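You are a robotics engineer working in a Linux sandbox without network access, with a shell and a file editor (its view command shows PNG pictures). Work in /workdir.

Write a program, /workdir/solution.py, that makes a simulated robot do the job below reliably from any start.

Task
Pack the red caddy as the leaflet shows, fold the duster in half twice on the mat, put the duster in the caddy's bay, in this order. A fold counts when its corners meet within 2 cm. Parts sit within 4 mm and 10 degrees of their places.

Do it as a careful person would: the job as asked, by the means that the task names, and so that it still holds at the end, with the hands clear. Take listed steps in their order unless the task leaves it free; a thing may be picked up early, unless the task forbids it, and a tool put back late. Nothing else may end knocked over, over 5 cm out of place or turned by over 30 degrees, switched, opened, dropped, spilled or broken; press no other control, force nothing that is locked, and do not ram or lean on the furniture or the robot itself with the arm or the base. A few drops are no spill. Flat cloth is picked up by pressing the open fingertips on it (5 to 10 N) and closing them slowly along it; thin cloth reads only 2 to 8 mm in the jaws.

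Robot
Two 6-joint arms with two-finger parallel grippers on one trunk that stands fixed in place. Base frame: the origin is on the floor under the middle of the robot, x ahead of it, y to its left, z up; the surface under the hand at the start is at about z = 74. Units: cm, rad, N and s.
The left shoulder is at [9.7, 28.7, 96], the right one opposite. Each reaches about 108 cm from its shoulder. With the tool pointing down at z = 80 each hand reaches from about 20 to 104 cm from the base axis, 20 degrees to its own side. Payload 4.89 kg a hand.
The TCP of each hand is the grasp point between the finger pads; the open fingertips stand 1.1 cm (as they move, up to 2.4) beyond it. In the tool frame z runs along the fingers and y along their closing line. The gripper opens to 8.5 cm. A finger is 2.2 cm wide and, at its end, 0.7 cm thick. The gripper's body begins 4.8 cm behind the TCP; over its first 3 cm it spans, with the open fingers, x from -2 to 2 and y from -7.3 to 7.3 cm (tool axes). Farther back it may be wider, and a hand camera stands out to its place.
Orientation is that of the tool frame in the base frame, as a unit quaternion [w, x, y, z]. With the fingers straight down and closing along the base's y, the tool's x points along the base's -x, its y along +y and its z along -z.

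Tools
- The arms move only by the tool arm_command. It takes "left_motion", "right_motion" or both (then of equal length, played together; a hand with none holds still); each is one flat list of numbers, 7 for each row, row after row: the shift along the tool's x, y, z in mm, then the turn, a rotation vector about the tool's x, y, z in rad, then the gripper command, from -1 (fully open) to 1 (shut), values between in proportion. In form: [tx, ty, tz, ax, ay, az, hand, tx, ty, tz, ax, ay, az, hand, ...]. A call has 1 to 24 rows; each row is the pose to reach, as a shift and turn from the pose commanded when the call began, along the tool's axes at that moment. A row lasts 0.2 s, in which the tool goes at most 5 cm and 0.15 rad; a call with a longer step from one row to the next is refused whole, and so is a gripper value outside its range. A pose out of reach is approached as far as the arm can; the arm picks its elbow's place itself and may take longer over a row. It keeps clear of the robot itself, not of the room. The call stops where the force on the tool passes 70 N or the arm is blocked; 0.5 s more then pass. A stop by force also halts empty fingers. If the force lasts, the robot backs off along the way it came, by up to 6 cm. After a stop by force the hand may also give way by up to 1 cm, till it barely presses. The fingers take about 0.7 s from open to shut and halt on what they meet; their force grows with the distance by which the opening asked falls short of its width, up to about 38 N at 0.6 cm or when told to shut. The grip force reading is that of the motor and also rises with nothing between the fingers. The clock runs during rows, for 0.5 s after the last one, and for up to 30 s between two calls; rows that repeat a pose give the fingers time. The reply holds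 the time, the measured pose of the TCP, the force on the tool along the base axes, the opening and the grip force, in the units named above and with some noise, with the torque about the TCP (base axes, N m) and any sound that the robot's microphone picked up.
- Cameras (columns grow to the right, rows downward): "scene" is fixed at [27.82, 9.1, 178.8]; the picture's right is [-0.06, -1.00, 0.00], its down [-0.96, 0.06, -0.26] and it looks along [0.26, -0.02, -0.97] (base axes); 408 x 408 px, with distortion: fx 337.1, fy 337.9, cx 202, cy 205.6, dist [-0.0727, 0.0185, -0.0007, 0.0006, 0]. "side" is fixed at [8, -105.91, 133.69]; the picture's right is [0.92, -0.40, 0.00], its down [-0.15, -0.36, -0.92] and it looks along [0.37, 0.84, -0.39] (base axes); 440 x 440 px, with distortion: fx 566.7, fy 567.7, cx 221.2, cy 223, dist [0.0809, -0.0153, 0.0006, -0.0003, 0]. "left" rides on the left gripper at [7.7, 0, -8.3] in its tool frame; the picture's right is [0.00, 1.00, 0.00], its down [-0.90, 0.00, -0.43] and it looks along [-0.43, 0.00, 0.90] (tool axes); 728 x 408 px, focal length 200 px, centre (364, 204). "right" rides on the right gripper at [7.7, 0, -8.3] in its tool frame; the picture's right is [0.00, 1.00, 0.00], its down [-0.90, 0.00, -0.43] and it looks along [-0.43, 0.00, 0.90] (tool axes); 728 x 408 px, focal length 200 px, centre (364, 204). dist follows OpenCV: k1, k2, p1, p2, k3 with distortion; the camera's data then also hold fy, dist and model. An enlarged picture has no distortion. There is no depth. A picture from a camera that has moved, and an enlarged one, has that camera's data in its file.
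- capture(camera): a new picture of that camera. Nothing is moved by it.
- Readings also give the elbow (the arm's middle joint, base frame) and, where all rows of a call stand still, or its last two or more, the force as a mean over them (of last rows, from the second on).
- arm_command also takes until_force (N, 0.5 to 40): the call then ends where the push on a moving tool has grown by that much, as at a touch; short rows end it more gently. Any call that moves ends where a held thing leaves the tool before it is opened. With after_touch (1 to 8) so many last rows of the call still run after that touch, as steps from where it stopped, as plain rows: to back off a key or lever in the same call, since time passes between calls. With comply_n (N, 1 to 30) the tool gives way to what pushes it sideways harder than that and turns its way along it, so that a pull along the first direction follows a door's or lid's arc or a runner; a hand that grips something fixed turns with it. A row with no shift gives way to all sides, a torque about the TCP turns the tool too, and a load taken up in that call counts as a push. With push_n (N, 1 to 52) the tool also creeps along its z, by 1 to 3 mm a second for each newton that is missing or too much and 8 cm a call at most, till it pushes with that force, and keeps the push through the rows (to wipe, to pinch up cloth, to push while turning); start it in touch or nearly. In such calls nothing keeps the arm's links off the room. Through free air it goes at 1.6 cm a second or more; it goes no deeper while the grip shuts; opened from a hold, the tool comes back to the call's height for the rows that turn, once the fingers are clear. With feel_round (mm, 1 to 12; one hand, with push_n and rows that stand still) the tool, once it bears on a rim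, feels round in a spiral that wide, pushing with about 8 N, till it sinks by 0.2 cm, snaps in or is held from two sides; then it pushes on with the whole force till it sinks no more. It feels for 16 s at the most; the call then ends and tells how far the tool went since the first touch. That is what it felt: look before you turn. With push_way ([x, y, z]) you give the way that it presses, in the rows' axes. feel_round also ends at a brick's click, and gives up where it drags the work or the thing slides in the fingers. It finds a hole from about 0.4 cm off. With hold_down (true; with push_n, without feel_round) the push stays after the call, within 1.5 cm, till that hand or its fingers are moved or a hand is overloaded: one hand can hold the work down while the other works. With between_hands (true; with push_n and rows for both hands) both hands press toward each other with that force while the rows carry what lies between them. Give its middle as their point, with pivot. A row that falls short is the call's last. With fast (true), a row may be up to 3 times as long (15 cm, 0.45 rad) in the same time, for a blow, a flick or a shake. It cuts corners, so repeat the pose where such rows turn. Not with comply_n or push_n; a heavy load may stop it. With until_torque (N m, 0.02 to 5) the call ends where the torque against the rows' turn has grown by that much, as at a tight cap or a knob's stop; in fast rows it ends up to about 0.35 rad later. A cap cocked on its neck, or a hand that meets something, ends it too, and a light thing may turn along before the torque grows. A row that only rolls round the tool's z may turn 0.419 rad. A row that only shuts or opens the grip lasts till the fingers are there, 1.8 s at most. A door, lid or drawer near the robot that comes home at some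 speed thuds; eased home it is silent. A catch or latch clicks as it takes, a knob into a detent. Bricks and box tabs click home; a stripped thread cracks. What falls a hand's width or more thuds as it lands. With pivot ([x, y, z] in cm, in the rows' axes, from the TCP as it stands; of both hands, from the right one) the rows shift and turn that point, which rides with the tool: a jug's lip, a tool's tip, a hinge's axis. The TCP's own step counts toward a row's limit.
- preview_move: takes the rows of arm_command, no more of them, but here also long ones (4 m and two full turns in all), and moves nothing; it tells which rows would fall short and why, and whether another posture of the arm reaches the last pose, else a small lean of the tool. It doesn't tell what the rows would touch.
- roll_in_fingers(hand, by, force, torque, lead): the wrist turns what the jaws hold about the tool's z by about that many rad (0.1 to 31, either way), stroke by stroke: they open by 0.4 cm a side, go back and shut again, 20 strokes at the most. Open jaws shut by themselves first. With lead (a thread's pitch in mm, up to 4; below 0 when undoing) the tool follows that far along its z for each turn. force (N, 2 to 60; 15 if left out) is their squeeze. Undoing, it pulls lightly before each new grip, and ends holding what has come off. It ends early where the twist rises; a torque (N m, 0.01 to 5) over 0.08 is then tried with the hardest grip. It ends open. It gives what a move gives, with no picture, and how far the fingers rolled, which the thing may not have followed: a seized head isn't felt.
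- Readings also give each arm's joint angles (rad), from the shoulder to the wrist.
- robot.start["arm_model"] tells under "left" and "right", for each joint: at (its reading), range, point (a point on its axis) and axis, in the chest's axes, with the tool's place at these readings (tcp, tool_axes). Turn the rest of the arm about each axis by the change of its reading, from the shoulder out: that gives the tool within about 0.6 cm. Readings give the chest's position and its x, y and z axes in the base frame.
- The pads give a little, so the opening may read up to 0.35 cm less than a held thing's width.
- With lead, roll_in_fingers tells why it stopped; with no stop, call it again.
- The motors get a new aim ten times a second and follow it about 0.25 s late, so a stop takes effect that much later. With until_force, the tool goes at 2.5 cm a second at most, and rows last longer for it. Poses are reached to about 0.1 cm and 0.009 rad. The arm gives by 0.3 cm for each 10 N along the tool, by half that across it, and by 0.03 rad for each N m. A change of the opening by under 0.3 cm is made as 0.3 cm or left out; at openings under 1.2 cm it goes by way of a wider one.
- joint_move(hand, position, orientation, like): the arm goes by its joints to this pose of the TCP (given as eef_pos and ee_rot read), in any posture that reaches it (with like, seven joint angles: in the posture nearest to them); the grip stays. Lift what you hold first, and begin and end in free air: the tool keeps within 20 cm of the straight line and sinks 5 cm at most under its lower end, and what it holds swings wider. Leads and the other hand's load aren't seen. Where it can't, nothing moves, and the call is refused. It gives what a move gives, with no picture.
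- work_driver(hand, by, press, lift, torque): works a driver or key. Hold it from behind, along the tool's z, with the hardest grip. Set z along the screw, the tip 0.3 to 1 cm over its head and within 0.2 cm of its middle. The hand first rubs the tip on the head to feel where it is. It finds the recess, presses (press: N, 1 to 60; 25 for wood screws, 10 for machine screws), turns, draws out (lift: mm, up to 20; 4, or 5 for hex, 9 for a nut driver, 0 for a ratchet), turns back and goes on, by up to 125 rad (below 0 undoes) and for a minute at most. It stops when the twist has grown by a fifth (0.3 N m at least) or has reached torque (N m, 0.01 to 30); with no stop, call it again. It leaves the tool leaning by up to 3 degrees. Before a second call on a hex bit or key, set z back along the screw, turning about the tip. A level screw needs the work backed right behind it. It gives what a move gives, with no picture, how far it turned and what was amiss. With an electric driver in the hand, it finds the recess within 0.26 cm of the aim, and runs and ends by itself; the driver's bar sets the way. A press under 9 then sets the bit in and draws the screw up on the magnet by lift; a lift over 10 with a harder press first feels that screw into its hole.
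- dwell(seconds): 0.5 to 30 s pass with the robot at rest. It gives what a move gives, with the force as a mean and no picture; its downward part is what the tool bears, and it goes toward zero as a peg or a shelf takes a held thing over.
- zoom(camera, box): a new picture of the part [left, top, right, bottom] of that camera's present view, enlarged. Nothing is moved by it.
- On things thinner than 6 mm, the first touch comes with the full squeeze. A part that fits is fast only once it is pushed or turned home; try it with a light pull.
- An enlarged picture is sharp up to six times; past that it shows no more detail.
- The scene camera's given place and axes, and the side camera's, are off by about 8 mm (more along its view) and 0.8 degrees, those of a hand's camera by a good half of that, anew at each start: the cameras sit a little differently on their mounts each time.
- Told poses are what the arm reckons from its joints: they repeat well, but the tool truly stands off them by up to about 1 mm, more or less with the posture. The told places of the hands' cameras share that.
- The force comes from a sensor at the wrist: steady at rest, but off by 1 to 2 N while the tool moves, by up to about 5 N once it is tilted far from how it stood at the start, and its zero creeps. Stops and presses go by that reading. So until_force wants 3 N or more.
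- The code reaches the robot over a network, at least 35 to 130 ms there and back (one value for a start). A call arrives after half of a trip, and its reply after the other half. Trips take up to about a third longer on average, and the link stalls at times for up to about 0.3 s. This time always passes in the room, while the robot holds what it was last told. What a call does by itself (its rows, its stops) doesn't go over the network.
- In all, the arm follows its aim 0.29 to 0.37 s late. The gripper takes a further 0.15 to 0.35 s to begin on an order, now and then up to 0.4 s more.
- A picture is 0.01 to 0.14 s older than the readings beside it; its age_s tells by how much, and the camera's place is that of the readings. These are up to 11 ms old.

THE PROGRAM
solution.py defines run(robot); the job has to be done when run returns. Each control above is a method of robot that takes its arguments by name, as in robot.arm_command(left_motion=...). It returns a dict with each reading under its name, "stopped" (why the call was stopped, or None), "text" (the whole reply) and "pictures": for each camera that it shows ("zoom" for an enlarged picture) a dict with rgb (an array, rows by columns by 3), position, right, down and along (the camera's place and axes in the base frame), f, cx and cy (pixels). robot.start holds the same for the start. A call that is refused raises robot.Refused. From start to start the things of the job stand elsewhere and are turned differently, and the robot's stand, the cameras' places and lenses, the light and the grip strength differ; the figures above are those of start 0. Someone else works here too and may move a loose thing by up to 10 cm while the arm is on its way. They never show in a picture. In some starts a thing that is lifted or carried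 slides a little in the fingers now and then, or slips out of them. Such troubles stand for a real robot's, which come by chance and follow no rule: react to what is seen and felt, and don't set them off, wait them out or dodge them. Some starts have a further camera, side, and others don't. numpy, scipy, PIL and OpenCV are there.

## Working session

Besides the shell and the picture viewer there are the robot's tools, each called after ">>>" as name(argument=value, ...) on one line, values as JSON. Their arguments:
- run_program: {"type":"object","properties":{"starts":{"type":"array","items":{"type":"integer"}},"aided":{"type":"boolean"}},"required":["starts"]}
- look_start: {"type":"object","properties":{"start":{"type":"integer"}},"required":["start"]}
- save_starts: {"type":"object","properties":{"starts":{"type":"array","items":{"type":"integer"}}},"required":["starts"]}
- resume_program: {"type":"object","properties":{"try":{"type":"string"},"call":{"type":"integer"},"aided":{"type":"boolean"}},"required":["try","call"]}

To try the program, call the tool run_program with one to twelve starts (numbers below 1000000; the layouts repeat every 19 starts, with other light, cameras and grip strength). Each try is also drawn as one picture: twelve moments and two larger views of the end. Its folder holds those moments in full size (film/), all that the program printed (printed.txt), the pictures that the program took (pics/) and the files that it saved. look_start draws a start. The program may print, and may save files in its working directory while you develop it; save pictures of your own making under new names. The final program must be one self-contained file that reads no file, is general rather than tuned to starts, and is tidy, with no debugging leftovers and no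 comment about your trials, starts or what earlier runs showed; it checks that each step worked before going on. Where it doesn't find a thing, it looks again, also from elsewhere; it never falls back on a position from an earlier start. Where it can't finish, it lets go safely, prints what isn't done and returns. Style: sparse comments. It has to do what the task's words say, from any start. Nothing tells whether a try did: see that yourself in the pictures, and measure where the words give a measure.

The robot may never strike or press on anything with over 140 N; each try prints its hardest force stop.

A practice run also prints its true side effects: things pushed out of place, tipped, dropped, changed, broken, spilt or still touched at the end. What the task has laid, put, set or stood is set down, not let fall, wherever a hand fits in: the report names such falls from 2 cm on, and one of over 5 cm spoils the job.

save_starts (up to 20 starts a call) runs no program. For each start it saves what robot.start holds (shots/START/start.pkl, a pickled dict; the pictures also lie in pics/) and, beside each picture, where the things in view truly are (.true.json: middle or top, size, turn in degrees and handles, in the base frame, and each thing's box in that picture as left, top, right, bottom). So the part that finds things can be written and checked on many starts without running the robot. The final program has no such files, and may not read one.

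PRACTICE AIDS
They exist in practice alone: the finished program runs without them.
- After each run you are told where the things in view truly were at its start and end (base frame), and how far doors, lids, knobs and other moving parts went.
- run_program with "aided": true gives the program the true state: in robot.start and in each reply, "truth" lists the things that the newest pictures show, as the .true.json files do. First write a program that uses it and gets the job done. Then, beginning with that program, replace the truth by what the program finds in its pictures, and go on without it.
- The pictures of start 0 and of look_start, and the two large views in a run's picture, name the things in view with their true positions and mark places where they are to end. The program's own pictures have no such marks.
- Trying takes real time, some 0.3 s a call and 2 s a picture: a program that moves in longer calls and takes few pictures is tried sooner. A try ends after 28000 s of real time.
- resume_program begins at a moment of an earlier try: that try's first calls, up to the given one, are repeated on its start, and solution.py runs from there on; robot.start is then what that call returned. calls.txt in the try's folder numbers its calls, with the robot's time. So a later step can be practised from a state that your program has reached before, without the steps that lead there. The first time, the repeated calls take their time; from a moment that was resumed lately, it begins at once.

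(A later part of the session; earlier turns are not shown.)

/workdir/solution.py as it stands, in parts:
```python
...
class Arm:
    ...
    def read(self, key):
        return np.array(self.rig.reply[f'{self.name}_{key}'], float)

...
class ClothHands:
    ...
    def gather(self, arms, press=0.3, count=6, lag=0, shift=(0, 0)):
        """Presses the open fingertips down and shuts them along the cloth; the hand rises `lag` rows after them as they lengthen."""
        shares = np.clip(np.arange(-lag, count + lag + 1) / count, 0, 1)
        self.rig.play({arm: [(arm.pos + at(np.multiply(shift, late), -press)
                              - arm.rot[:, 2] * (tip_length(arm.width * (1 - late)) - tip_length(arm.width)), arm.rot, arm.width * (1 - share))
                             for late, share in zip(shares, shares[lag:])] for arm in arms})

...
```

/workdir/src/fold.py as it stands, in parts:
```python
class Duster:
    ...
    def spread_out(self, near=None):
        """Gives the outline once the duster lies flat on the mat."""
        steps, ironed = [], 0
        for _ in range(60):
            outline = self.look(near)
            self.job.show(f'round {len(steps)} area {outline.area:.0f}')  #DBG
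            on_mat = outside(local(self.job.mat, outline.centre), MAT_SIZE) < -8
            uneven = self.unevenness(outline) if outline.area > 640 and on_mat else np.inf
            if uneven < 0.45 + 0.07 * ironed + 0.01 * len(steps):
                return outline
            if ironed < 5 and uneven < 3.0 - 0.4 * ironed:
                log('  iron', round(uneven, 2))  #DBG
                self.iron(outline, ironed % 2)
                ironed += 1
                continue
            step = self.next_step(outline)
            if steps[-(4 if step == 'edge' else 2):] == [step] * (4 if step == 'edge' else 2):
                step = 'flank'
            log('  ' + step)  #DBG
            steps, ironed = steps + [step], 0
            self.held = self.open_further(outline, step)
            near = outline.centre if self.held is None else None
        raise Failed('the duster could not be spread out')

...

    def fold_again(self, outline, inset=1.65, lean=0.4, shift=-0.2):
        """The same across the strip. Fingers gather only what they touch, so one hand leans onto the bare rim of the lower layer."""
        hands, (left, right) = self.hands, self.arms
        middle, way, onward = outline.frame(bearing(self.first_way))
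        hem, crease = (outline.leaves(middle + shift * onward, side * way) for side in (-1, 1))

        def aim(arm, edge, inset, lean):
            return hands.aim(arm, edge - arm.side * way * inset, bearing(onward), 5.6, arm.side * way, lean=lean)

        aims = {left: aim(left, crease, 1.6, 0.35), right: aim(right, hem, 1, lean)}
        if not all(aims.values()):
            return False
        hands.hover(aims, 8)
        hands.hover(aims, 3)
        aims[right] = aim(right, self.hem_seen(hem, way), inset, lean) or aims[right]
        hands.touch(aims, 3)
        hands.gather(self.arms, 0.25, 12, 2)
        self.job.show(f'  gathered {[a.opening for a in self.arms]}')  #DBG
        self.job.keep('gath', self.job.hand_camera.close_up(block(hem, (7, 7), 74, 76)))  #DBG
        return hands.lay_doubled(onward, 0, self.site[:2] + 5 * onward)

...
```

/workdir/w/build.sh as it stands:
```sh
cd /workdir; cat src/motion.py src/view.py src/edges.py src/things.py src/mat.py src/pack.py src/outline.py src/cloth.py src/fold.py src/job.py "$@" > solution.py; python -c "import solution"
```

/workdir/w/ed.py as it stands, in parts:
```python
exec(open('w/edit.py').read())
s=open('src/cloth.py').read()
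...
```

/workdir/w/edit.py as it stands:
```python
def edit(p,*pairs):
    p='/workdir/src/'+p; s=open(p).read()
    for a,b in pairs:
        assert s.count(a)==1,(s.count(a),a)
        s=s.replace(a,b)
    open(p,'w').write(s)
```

View /workdir/w/a.png

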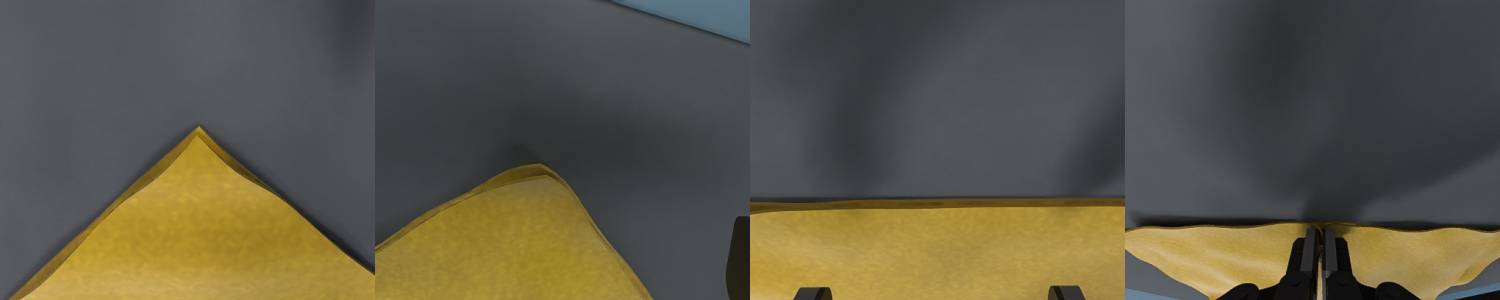

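```bash
cd /workdir; grep -n '    def \|"""' src/cloth_old.py | cut -c1-170; for d in runs/0[0-7]*; do [ -f $d/log.txt ] && echo "$(basename $d) $(wc -l < $d/log.txt) $(tail -1 $d/log.txt | cut -c1-110)"; done | awk -F_ '!s[$1]++' | cut -c1-140
```

```text
12:    """The duster's silhouette, counter-clockwise in even steps."""
15:    def __init__(self, points):
25:    def point(self, k, onward=0.0):
28:    def corner(self, k, span=4.0):
29:        """Inner angle and inward bisector at point k."""
35:    def tips(self, bluntest=2.6):
42:    def straight(self, k, way, tolerance=0.8):
43:        """How far the outline runs straight on from point k."""
51:    def sides(self, yaw):
52:        """Corners of the quadrangle that fits the straight parts: far left, near left, near right, far right."""
64:    def leaves(self, origin, way):
65:        """Where a ray from inside leaves the silhouette."""
72:    """A tip of the duster, with the bearing from it into the cloth."""
74:    def __init__(self, point, inward, ways=None):
84:    def __init__(self, job):
88:    def park(self):
98:    def outline(self, view, height=0.7):
102:    def look(self):
106:    def tip(self, arm):
109:    def pinch_rot(self, arm, point, closing, away=None, swing=0.0):
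110:        """Tool axes that close along this bearing, with the camera toward `away` if the wrist allows."""
111:        def cost(rot):
117:    def pinch(self, arm, spot, away=None, swing=0.0, lean=0.0, lift=2.5):
138:    def release(self, arms, width=3.0):
141:    def pinch_two(self, spots):
144:        def cost(order):
167:    def lay_by_two(self, spots, centre, length=DUSTER_SIDE, flip=False, back=0.0):
178:        def stage(xy, height, gap, share=1.0, tilt=0.0, **pace):
183:        def go(stages, **options):
186:        def along(s):
211:    def lay_by_one(self, spot, centre):
225:    def aim(self, arm, edge, inward, across, inset, lean=0.0, swing=0.0, width=5.6):
226:        """Pose of the open fingers at a point of the duster's edge, closing along that edge or across it."""
234:    def touch(self, aims, high=8.0):
241:    def gather(self, shifts, press=0.3, count=4):
250:    def lay_doubled(self, arms, goal, way, level, swing=0.0, drop=11.5, run=5.0, tilt=0.7):
251:        """Lifts the held ridge until both halves hang, and draws them out flat behind it; the middle ends at goal."""
256:        def stage(xy, height, share=1.0, tilted=0.0, step=1.5):
261:        def go(stages, **options):
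272:    def fold_once(self, outline):
284:    def fold_again(self, outline, way, lean=0.35, shift=0.0, **lay):
301:    def nudge(self, arm, point, shift, rot, level=TABLE + MAT_TOP, press=0.12):
302:        """Presses the shut fingertips on the top layer and slides it."""
312:    def to_bay(self, outline, way, high=4.2):
323:        def leg(xy, height, share=1.0):
014_start0 32 round 3 area 692 t 288.1 [[42.0, -4.8, 76.3], [65.6, -4.1, 76.1], [65.5, 21.9, 74.6], [40.8, 20.1, 74.9]] 0.9
015_start0 51 bay t 364.7 [[51.1, -12.8, 77.3], [53.5, -28.0, 74.5], [52.5, -30.6, 75.5], [54.9, -15.4, 77.6]] 0.26
016_start0 46 bay t 291.2 [[51.2, -17.8, 76.3], [52.2, -19.8, 74.5], [52.5, -16.4, 74.5], [51.3, -15.8, 74.8]] 0.27
017_start7 13 left hand out of reach, approached as far as the arm can: row 2 (row 2: joint 3 at its end (1 i
018_start7 19    gather [('right', 0.68, np.float64(6.9))] 281.7
019_start7 7    gather [('right', 0.47, np.float64(9.3))] 314.8
020_start7 6    gather [('right', 0.31, np.float64(4.4))] 296.3
021_start7 5    gather [('right', 0.39, np.float64(7.8))] 274.8
022_start7 5    gather [('right', 0.31, np.float64(7.1))] 278.3
025_start7 2    gather [('right', 0.44, np.float64(11.2))] 288.2
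026_start0 1 park 3.5  w 8.51 
027_start1 96 end 224.9  w 8.53 
028_start0 114 end 217.6  w 8.51 
029_start13 164    seated? spark plug carton 0.11 0.78
031_start9 60 brake fl TROUBLE no way to take the brake fluid bottle t 74.6 w 4.28 lean 0.75 [99.72  3.18 77.9 ] [-20.22   3
032_start12 150    seated? spark plug carton 0.12 0.67
033_start7 1 slid t 237.0 [[74.4, 8.3, 74.6], [73.8, 7.3, 74.9], [54.8, -10.6, 75.6], [54.8, -11.3, 74.9]] 0.49 [1.0, 1.2, 
034_start7 23 chest axes: [[1.0, -0.0002, 0.0001], [0.0002, 1.0, 0.0001], [-0.0001, -0.0001, 1.0]]
035_start7 25   call h 9.4 w 2.37 t298 Ba(7.5,5.8,0.1) Bb(6.2,5.2,0.5) Ta(4.9,7.1,0.1) Tb(7.8,4.8,0.3) 3.7
036_start7 10 fold2 186 t263 Ba(2.2,8.8,0.3) Bb(4.9,9.5,0.1) Ta(1.3,10.4,0.1) Tb(4.2,9.0,0.3) 3.7
037_start7 11 fold2 202 t274 Ba(7.6,5.7,0.1) Bb(7.4,5.6,0.4) Ta(6.4,6.3,0.1) Tb(5.6,5.6,0.8) 2.1
038_start7 11 fold2 172 t273 Ba(8.6,-0.1,0.1) Bb(11.2,1.2,0.2) Ta(5.2,-2.5,1.0) Tb(8.1,2.6,0.1) 7.1
039_start7 11 fold2 169 t275 Ba(6.1,4.9,0.1) Bb(6.2,5.2,0.3) Ta(0.4,2.3,0.1) Tb(4.7,4.4,0.5) 6.5
040_start7 17 fold2 193 t255 Ba(-0.4,-5.1,2.3) Bb(13.9,5.5,0.1) Ta(10.3,4.5,2.0) Tb(12.4,5.9,0.2) [1.5, 3.0]
041_start7 10 fold2 195 t271 Ba(6.6,5.4,0.1) Bb(6.4,6.9,0.1) Ta(6.3,4.2,0.1) Tb(4.8,5.9,0.4) 2.7
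042_start7 10 fold2 193 t283 Ba(7.4,5.5,0.1) Bb(7.8,5.8,0.2) Ta(6.2,4.2,0.5) Tb(6.9,4.8,0.8) 2.3
043_start7 18 bay t339 Ba(3.3,6.5,0.1) Bb(4.0,6.6,0.1) Ta(3.1,7.0,0.0) Tb(2.6,6.6,0.5) 1.5
044_start7 14 bay t302 Ba(6.9,6.5,0.0) Bb(7.4,6.3,0.4) Ta(6.2,6.8,0.0) Tb(5.8,5.6,0.6) 1.8
045_start13 178 FAILED the duster was not found
046_start13 75 FAILED the duster could not be spread out
047_start13 42 BAY 192 t646 Ba(5.9,6.2,0.0) Bb(5.6,6.6,0.0) Ta(4.0,2.9,0.6) Tb(3.6,6.1,1.6) 4.1
048_start13 8 FOLD2 229 t571 Ba(7.8,-3.7,0.1) Bb(9.5,-7.6,0.1) Ta(4.5,2.7,0.4) Tb(6.4,5.4,0.8) [3.4, 4.3]
049_start13 9 FOLD2 179 t576 Ba(6.6,6.1,0.1) Bb(9.5,3.3,0.1) Ta(3.9,3.0,0.5) Tb(8.1,3.4,0.7) 5.6
050_start13 9 FOLD2 198 t579 Ba(7.8,6.0,0.1) Bb(7.8,5.9,0.3) Ta(5.2,3.1,0.4) Tb(6.6,5.4,1.2) 3.9
051_start13 10 FOLD2 191 t578 Ba(7.5,6.2,0.1) Bb(7.6,5.9,0.2) Ta(5.6,3.5,0.6) Tb(7.1,4.7,1.6) 3.4
052_start13 10 FOLD2 194 t571 Ba(7.4,6.7,0.1) Bb(7.8,5.4,0.5) Ta(6.2,4.5,0.8) Tb(7.5,4.7,2.0) 2.8
053_start13 13 FOLD2 208 t641 Ba(-13.4,6.9,1.0) Bb(13.1,7.6,0.1) Ta(2.6,7.6,1.0) Tb(1.1,12.5,0.1) [5.3, 10.5]
054_start13 12 FOLD2 180 t621 Ba(6.6,11.6,0.4) Bb(7.6,10.2,1.2) Ta(6.7,9.7,1.1) Tb(5.8,10.3,1.3) 2.0
055_start13 8 FOLD2 215 t575 Ba(-2.8,-4.2,0.3) Bb(12.9,7.8,0.1) Ta(3.4,1.4,0.2) Tb(2.3,7.6,2.0) [6.6, 8.3]
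056_start13 9 FOLD2 193 t579 Ba(2.5,8.0,0.1) Bb(3.5,7.0,0.6) Ta(3.4,6.1,0.3) Tb(3.4,6.8,1.4) 2.1
057_start13 43 FOLD2 190 t713 Ba(1.8,2.5,0.1) Bb(2.5,6.5,0.1) Ta(6.9,-1.8,0.1) Tb(4.9,6.9,1.3) 9.4
058_start13 12 FOLD2 334 t628 Ba(-13.8,5.3,0.3) Bb(13.3,7.5,0.1) Ta(-13.4,3.9,0.3) Tb(12.7,7.4,0.7) [0.9, 1.5]
059_start13 13 end t668 Ba(-11.1,9.0,0.7) Bb(11.9,8.8,0.1) Ta(-6.4,11.2,0.1) Tb(3.5,11.5,0.5) [5.2, 8.9]
060_start13 19 end t708 Ba(-9.8,10.5,0.1) Bb(9.4,10.8,0.1) Ta(-9.9,10.6,0.1) Tb(9.3,11.2,0.7) [0.2, 0.7]
061_start13 10 FOLD2 213 t621 Ba(10.8,0.9,0.1) Bb(12.3,1.1,0.1) Ta(7.7,4.7,0.9) Tb(12.1,2.6,1.9) 5.9
062_start13 14    restored t630 Ba(-12.9,7.7,0.7) Bb(6.6,11.0,0.1) Ta(-12.4,7.2,0.1) Tb(-1.1,12.9,0.1) [0.9, 7.9]
063_start13 9 low left 2.32 1.8
064_start13 17 BAY 184 t635 Ba(6.8,7.1,0.0) Bb(6.4,6.2,0.5) Ta(5.4,5.2,0.3) Tb(5.0,5.9,1.2) 2.5
065_start13 12 FOLD2 200 t563 Ba(14.6,7.9,1.6) Bb(13.5,7.7,0.1) Ta(15.7,7.4,1.0) Tb(13.6,7.8,0.2) 2.4
066_start13 13 FOLD2 198 t569 Ba(11.2,8.7,1.0) Bb(13.4,7.6,0.1) Ta(12.9,7.4,2.0) Tb(14.0,7.5,0.7) 3.0
067_start13 12 BAY 180 t602 Ba(-4.0,4.0,2.9) Bb(7.6,5.9,0.0) Ta(5.8,3.3,1.3) Tb(7.7,5.7,0.3) [0.4, 3.2]
068_start13 14 FOLD2 217 t573 Ba(13.3,9.6,0.8) Bb(13.6,7.1,0.1) Ta(14.2,7.0,1.0) Tb(12.3,7.5,0.2) 2.8
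069_start13 8 TRIAL X w 7.0 in 2.2 press 0.25 dip 0.0 side 1.0 | T-B (0.1,-1.3) z 0.1,0.9 | F 6 open 0.41 Ta[0.7 0.  1.5] Ba
070_start13 14 FOLD2 177 t566 Ba(15.3,7.1,2.5) Bb(12.9,7.8,0.1) Ta(17.9,5.3,3.2) Tb(12.6,8.1,0.2) 6.7
071_start13 14 FOLD2 191 t578 Ba(13.9,7.8,1.8) Bb(14.1,8.8,0.1) Ta(14.5,7.6,2.0) Tb(12.9,9.8,0.1) 3.3
072_start13 15 FOLD2 184 t578 Ba(2.2,1.8,2.0) Bb(13.3,7.8,0.1) Ta(13.4,7.4,1.8) Tb(13.2,8.1,0.2) [0.4, 1.7]
073_start13 18 FOLD2 178 t601 Ba(13.6,8.8,2.0) Bb(12.7,8.2,0.1) Ta(15.3,7.7,0.6) Tb(12.5,8.4,0.2) 2.9
074_start13 8 TRIAL X w 3.8 in -0.2 press 0.25 dip 0.0 side 1.0 | T-B (-0.1,0.4) z 1.0,0.7 | F 5 open 0.24 Ta[ 0.2 -0.   1.2
075_start13 15 FOLD2 198 t604 Ba(12.2,8.2,1.6) Bb(13.4,7.7,0.1) Ta(16.7,7.5,1.0) Tb(13.9,8.2,0.2) 4.6
076_start13 16 FOLD2 187 t606 Ba(12.0,8.8,1.7) Bb(13.4,9.3,0.1) Ta(13.8,7.1,0.5) Tb(12.9,9.7,0.5) 2.8
077_start13 20 FOLD2 183 t607 Ba(16.3,10.7,2.4) Bb(13.4,7.8,0.1) Ta(15.4,10.2,2.3) Tb(13.2,8.0,0.2) 4.7
078_start13 19 [75.6, -7.4, 74.5]
079_start13 10 FAIL fold_again
```

```bash
cd /workdir; cat src/e32.py | cut -c1-220; for d in runs/09[5-9]* runs/10[0-8]*; do echo "== $(basename $d)"; grep -v '^   [a-z]*ridge\|round\|sides\|iron\|pinch\|taut\|seated\|^   laid\|^z \|^   ridge' $d/log.txt | grep 'Ba(\|{' | cut -c1-135 | tail -9; done
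```

```text
def sweep(hands,arms,way,press=0.25,count=12,lag=2):
    plans={}
    for arm in arms:
        p=arm.pos-press*UP; w0=arm.width; ws=np.r_[np.linspace(w0,0,count+1),[0]*lag]; late=np.r_[[w0]*lag,ws[:-lag]] if lag else ws
        plans[arm]=[(p-arm.rot[:,2]*(tip_length(l)-tip_length(w0))+at(way*(w0-l)/2,0),arm.rot,w) for w,l in zip(ws,late)]
    hands.rig.play(plans)

def first(job,d,o,over=2.8):
    hands=d.hands; L,R=d.arms; middle,ahead,across=o.frame(d.site[2]); way=-flat(d.site[2]+np.pi/2)
    c=job.corners(); l=local(np.r_[middle,d.site[2]],c)
    names={i:('T' if l[i,1]>0 else 'B')+('b' if l[i,0]>0 else 'a') for i in range(4)}; log(names)
    job.frame=(job.mat[:2],flat(d.site[2]),-way,names)
    swing=wrap(d.site[2]-bearing(ahead))
    aims={arm:hands.aim(arm,o.leaves(middle,arm.side*ahead)-arm.side*1.4*ahead,bearing(across),5.6,arm.side*(ahead+across),swing) for arm in d.arms}
    log('clear',d.rig.clearance(*((aims[a]['pos'],aims[a]['rot']) for a in d.arms)))
    hands.touch(aims); hands.gather(d.arms)
    hands.lay_doubled(way,swing,place(job.mat,(local(job.mat,d.site)[0],18+over-6.4)))
    return names
def second(job,d,o,press=0.3,lean=0.35,off=1.6,cin=1.6,swing=np.pi/4,hpress=None,count=6,pre=0.0,shift=0.0,tilt=0.0,clean=0.4):
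    hands=d.hands; L,R=d.arms; middle,ahead,across=o.frame(d.site[2]); middle=middle+shift*ahead
    hem,crease=o.leaves(middle,across),o.leaves(middle,-across); over=local(job.mat,hem)[1]-18; log('overhang',over)
    aims={L:hands.aim(L,hem-(over-off)*across,bearing(ahead),5.6,across,swing,lean),R:hands.aim(R,crease+cin*across,bearing(ahead),5.6,-across,swing,clean)}
    log('clear',d.rig.clearance(*((aims[a]['pos'],aims[a]['rot']) for a in d.arms)))
    if pre:
        hands.touch({L:hands.aim(L,hem-4.3*across-9*ahead,bearing(ahead),5.6,across)}); hands.draw({L:at(-pre*ahead,-0.12)},2.5); job.show('  shifted')
    aims[L]['rot']=turn(np.cross(UP,at(ahead,0))*tilt)@aims[L]['rot']
    hands.touch(aims,4); log('z',[round(hands.tip(a)[2]-74,2) for a in d.arms])
    job.keep('c',job.left_camera.close_up(block(hem,(6,6),74,75)))
    if hpress: L.move(L.pos-(hpress-press)*UP,hold=2); log('F',L.read('contact_force'),hands.tip(L)[2]-74,L.read('eef_pos')[2]-L.pos[2])
    sweep(hands,d.arms,-ahead,press); d.rig.together({a:[dict(count=2)] for a in d.arms}); job.show(f'  gathered {[a.opening for a in d.arms]} {L.read("contact_force")[2]}')
    job.keep('c',job.left_camera.close_up(block(hem,(6,6),74,75)))
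    on=turn(UP*swing)[:2,:2]@-ahead; job.frame=(d.site[:2],-on,-leftward(on),job.frame[3])
    hands.lay_doubled(on,swing,d.site[:2]+5*on)
    return on
def run(robot):
    job=from_truth(robot); d=Duster(job); hands=d.hands; hands.park(); L,R=d.arms
    job.scene.fix=calibrate_on_mat([job.scene.close_up(place(job.mat,block((0,0),(22,24),74,76))).picture],job.mat)
    def look(tag):
        o=d.look(); job.keep('c',job.scene.close_up(block(o.centre,(16,16),74,75))); job.show(f'{tag} {o.area:.0f}'); return o
    names=NAMES or first(job,d,d.look()); job.frame=(job.mat[:2],flat(d.site[2]),flat(d.site[2]+np.pi/2),names)
    o=look('FOLD1'); log(P); on=second(job,d,o,**P); o=look('FOLD2')
    k=o.quadrangle(bearing(on))[2]; job.keep('c',d.peek({L:Spot(k,bearing(o.centre-k))})[0])
    ix={n:i for i,n in names.items()}; spot=Spot(k,bearing(o.centre-k))
    c=job.corners(); out=-flat(spot.inward); rest=c[[ix[n] for n in ('Ta','Ba','Bb')],:2]
    err=(rest.max(0)+rest.min(0))/2-c[ix['Tb'],:2]; err=err+out*max(0.3,0.3-err@out)
    if norm(err)<5:
        hands.slide({L:(c[ix['Tb'],:2]-0.9*out,err)}); job.show(f' nudged by {err.round(1)}'); job.keep('c',d.peek({L:spot})[0])
== 095_start7
VAR {'redraw': 2.2}
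  pushed 0.03 t378 Ba(-13.9,6.4,0.3) Bb(13.9,6.3,0.1) Ta(-13.0,6.2,0.9) Tb(12.8,5.6,0.3) [1.1, 1.3]
  gathered [0.29, 0.36] t388 Ba(-11.2,6.2,0.3) Bb(11.0,6.8,0.1) Ta(-10.9,5.8,0.9) Tb(10.1,5.9,0.3) [0.8, 1.3]
  regripped [0.29, 0.39] t399 Ba(-11.2,6.1,0.3) Bb(11.0,6.8,0.1) Ta(-10.0,6.4,0.7) Tb(9.3,6.5,0.3) [1.3, 1.7]
   hang t404 Ba(10.8,4.6,4.7) Bb(12.9,4.1,4.9) Ta(9.1,5.2,6.2) Tb(12.4,4.7,6.9) 4.2
FOLD2 198 t415 Ba(6.0,5.2,1.5) Bb(6.7,5.0,1.8) Ta(4.5,4.7,0.1) Tb(4.6,5.7,1.5) 2.8
 nudged by (1.2,-0.7) t428 Ba(6.2,5.2,0.1) Bb(6.9,5.1,0.1) Ta(4.6,5.4,0.1) Tb(5.9,5.4,0.4) 2.4
TIDY2 192 t435 Ba(6.2,5.2,0.1) Bb(6.9,5.1,0.1) Ta(4.6,5.4,0.1) Tb(5.9,5.4,0.4) 2.4
BAY 177 t459 Ba(5.9,5.9,0.0) Bb(6.4,5.5,0.0) Ta(4.1,6.4,0.0) Tb(4.9,5.9,0.4) 2.5
== 096_start7
== 097_start7
{0: 'Ba', 1: 'Ta', 2: 'Tb', 3: 'Bb'}
   hang t324 Ba(-15.6,26.3,5.1) Bb(11.8,26.4,5.3) Ta(-15.4,26.5,5.2) Tb(12.1,27.8,5.4) [0.3, 1.4]
FOLD1 369 t335 Ba(-15.6,20.6,-0.1) Bb(12.0,20.5,0.0) Ta(-15.4,20.8,-0.1) Tb(12.3,20.8,0.2) [0.3, 0.5]
{}
  gathered [0.23, 0.29] 6.2 t355 Ba(-13.0,21.1,-0.4) Bb(9.5,21.4,0.0) Ta(-12.6,20.5,-0.2) Tb(9.0,21.4,0.4) [0.6, 0.7]
   hang t361 Ba(7.7,0.2,0.1) Bb(13.0,-3.4,0.1) Ta(10.6,6.6,5.8) Tb(13.9,6.3,5.3) 11.8
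FOLD2 242 t372 Ba(7.9,-1.1,0.9) Bb(11.2,-5.1,0.6) Ta(6.5,5.1,0.5) Tb(6.4,6.0,1.1) [1.1, 5.2]
== 098_start7
FOLD1 370 t338 Ba(-15.6,20.6,-0.1) Bb(12.0,20.5,0.0) Ta(-15.4,20.8,-0.1) Tb(12.3,20.8,0.2) [0.3, 0.5]
{'hpress': 0.8, 'lean': 0.1}
  gathered [0.39, 0.23] 9.9 t356 Ba(-13.1,21.6,-0.4) Bb(9.4,21.1,0.0) Ta(-12.5,21.5,-0.2) Tb(9.4,20.9,0.4) [0.4, 0.6]
   hang t361 Ba(11.2,5.9,3.9) Bb(13.3,5.1,5.0) Ta(10.1,6.6,5.9) Tb(13.8,5.3,5.5) 3.9
FOLD2 205 t372 Ba(7.4,6.5,0.2) Bb(6.8,5.4,1.1) Ta(4.8,6.7,0.9) Tb(6.3,5.4,1.7) 2.6
== 099_start7
FOLD1 370 t338 Ba(-15.6,20.6,-0.1) Bb(12.0,20.5,0.0) Ta(-15.4,20.8,-0.1) Tb(12.3,20.8,0.2) [0.3, 0.5]
{'hpress': 1.5, 'lean': 0.1, 'count': 10, 'cin': 1.2}
  gathered [0.39, 0.23] 45.7 t384 Ba(-13.0,22.6,-0.4) Bb(9.4,22.0,0.1) Ta(-11.6,23.0,-0.4) Tb(9.5,22.4,0.5) [0.6, 1.5]
   hang t390 Ba(11.8,8.1,4.5) Bb(13.7,7.5,5.6) Ta(9.9,8.3,6.3) Tb(15.2,8.2,6.2) 5.4
FOLD2 195 t400 Ba(7.6,7.5,0.1) Bb(6.8,7.3,1.0) Ta(5.3,7.8,0.4) Tb(6.5,8.0,1.4) 2.4
== 100_start7
FOLD1 391 t359 Ba(-13.9,6.4,0.2) Bb(13.9,6.3,0.1) Ta(-13.8,6.3,1.0) Tb(13.5,6.0,0.3) [0.5, 0.8]
{}
  pushed -0.02 t372 Ba(-13.9,6.4,0.3) Bb(13.9,6.3,0.1) Ta(-13.5,6.3,1.0) Tb(12.0,5.7,0.4) [0.8, 2.1]
  gathered [0.52, 0.52] t383 Ba(-13.3,6.4,0.3) Bb(8.8,6.5,0.1) Ta(-13.3,6.1,0.8) Tb(7.1,5.9,0.3) [0.6, 1.8]
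   hang t388 Ba(11.2,6.4,4.6) Bb(13.6,6.9,4.9) Ta(8.4,5.7,5.6) Tb(12.9,6.3,7.2) 5.3
FOLD2 202 t400 Ba(6.4,6.9,0.4) Bb(6.7,7.1,0.6) Ta(4.9,4.9,0.1) Tb(4.7,6.5,1.3) 3.0
 nudged by [0.8 1.1] t412 Ba(6.4,7.0,0.1) Bb(6.9,7.1,0.1) Ta(4.9,4.7,0.1) Tb(6.0,6.4,0.6) 3.1
== 101_start7
  now t356 Ba(-13.9,6.4,0.2) Bb(13.9,6.3,0.1) Ta(-13.8,6.3,1.0) Tb(13.5,6.0,0.3) [0.5, 0.8]
  now t368 Ba(-13.9,6.4,0.2) Bb(13.9,6.3,0.1) Ta(-13.8,6.3,0.8) Tb(13.6,5.9,0.3) [0.5, 0.6]
  now t379 Ba(-13.7,6.5,0.3) Bb(14.1,6.3,0.1) Ta(-13.7,6.4,0.8) Tb(13.7,5.9,0.3) [0.5, 0.5]
  now t390 Ba(-13.5,6.6,0.3) Bb(14.3,6.4,0.1) Ta(-13.5,6.4,0.8) Tb(13.9,6.0,0.3) [0.5, 0.5]
  now t423 Ba(-13.3,6.6,0.3) Bb(14.6,6.4,0.1) Ta(-13.4,6.4,0.8) Tb(14.1,6.0,0.3) [0.5, 0.6]
== 102_start7
  gathered [0.65, 0.36] t383 Ba(-13.1,6.3,0.3) Bb(8.8,6.6,0.1) Ta(-13.2,6.1,0.7) Tb(7.0,5.9,0.3) [0.5, 2.0]
   hang t389 Ba(11.0,5.6,4.7) Bb(13.5,6.3,4.8) Ta(9.8,5.7,5.5) Tb(13.1,5.2,6.7) 3.9
     .. t390 Ba(10.4,5.6,0.8) Bb(13.4,6.3,0.8) Ta(9.5,5.7,1.6) Tb(12.9,5.2,2.8) 3.9
     .. t393 Ba(8.3,5.7,0.1) Bb(9.9,5.8,0.1) Ta(5.7,5.7,0.1) Tb(8.8,4.8,1.6) 4.2
     .. t394 Ba(8.2,5.5,0.1) Bb(8.3,5.9,0.2) Ta(5.4,5.7,0.1) Tb(6.8,5.1,0.9) 2.8
     .. t396 Ba(5.7,5.5,0.1) Bb(5.6,5.9,0.2) Ta(3.5,5.8,0.1) Tb(4.1,5.1,0.6) 2.1
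     .. t398 Ba(1.8,5.8,0.2) Bb(1.7,6.1,0.3) Ta(0.7,5.9,0.1) Tb(0.1,5.5,0.7) 1.8
FOLD2 197 t405 Ba(1.9,5.9,0.2) Bb(1.7,6.1,0.3) Ta(0.7,5.9,0.1) Tb(0.1,5.5,0.7) 1.9
 nudged by [1.4 0.6] t419 Ba(1.9,5.9,0.2) Bb(2.1,6.4,0.3) Ta(0.7,5.9,0.1) Tb(1.6,6.4,0.6) 1.5
== 103_start7
FOLD1 391 t359 Ba(-13.9,6.4,0.2) Bb(13.9,6.3,0.1) Ta(-13.8,6.3,1.0) Tb(13.5,6.0,0.3) [0.5, 0.8]
{'lean': 0.2, 'inset': 1.75, 'slant': 1.3, 'shift': -0.3}
  pushed -0.00 t373 Ba(-13.9,6.4,0.3) Bb(13.9,6.3,0.1) Ta(-13.5,6.3,1.0) Tb(11.2,5.8,0.3) [0.8, 2.8]
  gathered [0.31, 0.21] t383 Ba(-13.2,6.4,0.3) Bb(8.6,6.4,0.1) Ta(-12.9,6.2,0.7) Tb(5.7,6.2,0.3) [0.6, 2.9]
   hang t389 Ba(7.5,-4.0,0.1) Bb(8.8,-4.7,0.1) Ta(10.7,4.7,5.2) Tb(14.7,5.4,7.5) [1.5, 4.7]
FOLD2 254 t403 Ba(7.1,-5.3,0.1) Bb(5.2,-5.2,0.3) Ta(0.7,5.8,0.1) Tb(-1.2,5.4,0.3) [2.0, 2.0]
== 104_start7
FOLD1 391 t359 Ba(-13.9,6.4,0.2) Bb(13.9,6.3,0.1) Ta(-13.8,6.3,1.0) Tb(13.5,6.0,0.3) [0.5, 0.8]
{'lean': 0.45, 'inset': 1.65, 'push': 2.8, 'slant': 0.8, 'shift': -0.3, 'width': 4.6, 'at_b': 2.6}
  pushed 0.05 t373 Ba(-13.9,6.4,0.3) Bb(13.9,6.3,0.1) Ta(-13.3,6.2,1.0) Tb(11.9,5.8,0.3) [1.0, 2.1]
  gathered [0.29, 0.73] t384 Ba(-13.4,6.3,0.3) Bb(9.4,6.9,0.1) Ta(-13.1,6.0,0.8) Tb(7.9,5.2,0.3) [0.6, 2.2]
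   hang t389 Ba(4.1,-6.2,0.1) Bb(8.0,-11.1,0.1) Ta(11.0,4.2,4.1) Tb(14.8,5.6,6.9) [4.9, 6.2]
FOLD2 319 t403 Ba(3.6,-6.6,0.1) Bb(7.3,-12.5,0.1) Ta(2.2,4.3,0.1) Tb(0.4,5.2,0.1) [2.0, 7.0]
== 105_start7
FOLD1 370 t338 Ba(-15.6,20.6,-0.1) Bb(12.0,20.5,0.0) Ta(-15.4,20.8,-0.1) Tb(12.3,20.8,0.2) [0.3, 0.5]
{'hpress': 0.7, 'lean': 0.08, 'cin': 1.6, 'off': 1.7}
  gathered [0.36, 0.57] 12.9 t357 Ba(-15.1,21.0,-0.4) Bb(7.7,20.3,0.1) Ta(-14.8,21.0,-0.2) Tb(6.9,20.7,0.4) [0.4, 0.9]
   hang t363 Ba(11.6,6.0,4.3) Bb(14.0,5.1,4.3) Ta(10.2,6.5,6.1) Tb(15.0,6.4,5.8) 4.8
FOLD2 209 t377 Ba(2.7,5.3,0.1) Bb(3.0,4.5,0.8) Ta(0.8,6.1,0.6) Tb(1.6,5.9,1.2) 2.8
== 106_start7
== 107_start7
FOLD1 370 t338 Ba(-15.6,20.6,-0.1) Bb(12.0,20.5,0.0) Ta(-15.4,20.8,-0.1) Tb(12.3,20.8,0.2) [0.3, 0.5]
{'hpress': 0.8, 'lean': 0.08, 'cin': 1.6, 'off': 1.7, 'pre': 1.5, 'shift': 0.3}
  shifted t348 Ba(-15.7,20.7,-0.4) Bb(11.9,20.5,0.1) Ta(-16.7,20.3,-0.3) Tb(10.7,22.2,0.1) [1.1, 2.1]
  gathered [0.57, 0.31] 13.2 t374 Ba(-15.1,21.0,-0.4) Bb(6.9,21.6,0.1) Ta(-16.1,20.3,-0.4) Tb(5.2,23.4,0.3) [1.2, 2.5]
   hang t381 Ba(11.8,6.8,3.6) Bb(13.6,7.0,5.5) Ta(11.5,6.9,4.2) Tb(13.9,8.9,7.7) 5.1
FOLD2 201 t394 Ba(2.9,6.5,0.6) Bb(1.7,6.4,1.1) Ta(2.6,6.6,0.4) Tb(-0.1,8.6,1.0) 3.7
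 nudged by [3.2 0.6] t407 Ba(3.9,5.1,0.5) Bb(3.1,5.1,1.2) Ta(3.3,5.7,0.5) Tb(2.3,7.1,0.8) 2.6
== 108_start7
{0: 'Ba', 1: 'Bb', 2: 'Tb', 3: 'Ta'}
   hang t323 Ba(-13.2,15.3,3.6) Bb(14.2,15.3,5.2) Ta(-13.6,15.3,5.1) Tb(13.5,16.6,5.2) [1.5, 1.5]
FOLD1 397 t337 Ba(-13.3,5.8,0.1) Bb(14.5,4.0,0.7) Ta(-13.7,4.2,0.2) Tb(13.7,4.2,1.2) [0.9, 1.6]
{'push': 0, 'asym': 0.0, 'shift': -0.2}
  pushed -0.10 t344 Ba(-13.3,5.8,0.1) Bb(14.5,4.0,0.7) Ta(-13.7,4.2,0.2) Tb(13.7,4.2,1.2) [0.9, 1.6]
  gathered [0.29, 0.83] t356 Ba(-12.0,4.7,0.1) Bb(13.2,3.6,0.7) Ta(-11.7,3.3,0.4) Tb(11.4,4.2,1.1) [1.5, 2.0]
   hang t361 Ba(12.0,4.7,3.4) Bb(13.9,4.7,3.3) Ta(11.7,4.2,4.4) Tb(15.4,5.4,5.7) 4.2
FOLD2 209 t375 Ba(2.8,5.5,0.2) Bb(3.3,5.4,0.8) Ta(2.0,5.7,0.1) Tb(1.6,6.4,1.6) 2.1
 nudged by [0.4 1.4] t389 Ba(3.1,5.4,0.1) Bb(4.2,4.8,0.7) Ta(1.9,5.6,0.2) Tb(2.8,5.8,1.3) 2.5
```

```bash
cd /workdir; python3 - <<'E'
exec(open('w/edit.py').read())
edit('fold.py',("def fold_again(self, outline, inset=1.65, lean=0.4, shift=-0.2):","def fold_again(self, outline, inset=1.65, lean=0.4, shift=-0.2, asym=0.0, cin=1.6):"),
 ("aim(left, crease, 1.6, 0.35)","aim(left, crease, cin, 0.35)"),
 ("hands.gather(self.arms, 0.25, 12, 2)\n        self.job.show","hands.gather(self.arms, 0.25, 12, 2, asym * 2.8 * onward)\n        self.job.show"),
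 ("uneven < 0.45 + 0.07 * ironed","uneven < 0.55 + 0.07 * ironed"))
E
cat > w/p.py <<'E'
FIX=[-0.006, 0.013, -0.0, 0.408, 0.086, 0.407]; CYCLES=4; UNTIL=750
VAR1=dict(short=(1.9,2.3),slow=(0,1)); VAR=dict(inset=(1.35,1.65),asym=(0.0,1.0),cin=(1.6,2.1)); VAR3=dict(inset=(1.5,2.5),press=(-0.03,0.08),most=(1.0,1.5))
E
sh w/build.sh src/dbg.py src/e29.py w/p.py; python3 -c "import ast;ast.parse(open('solution.py').read())"
```

```text
(no output)
```

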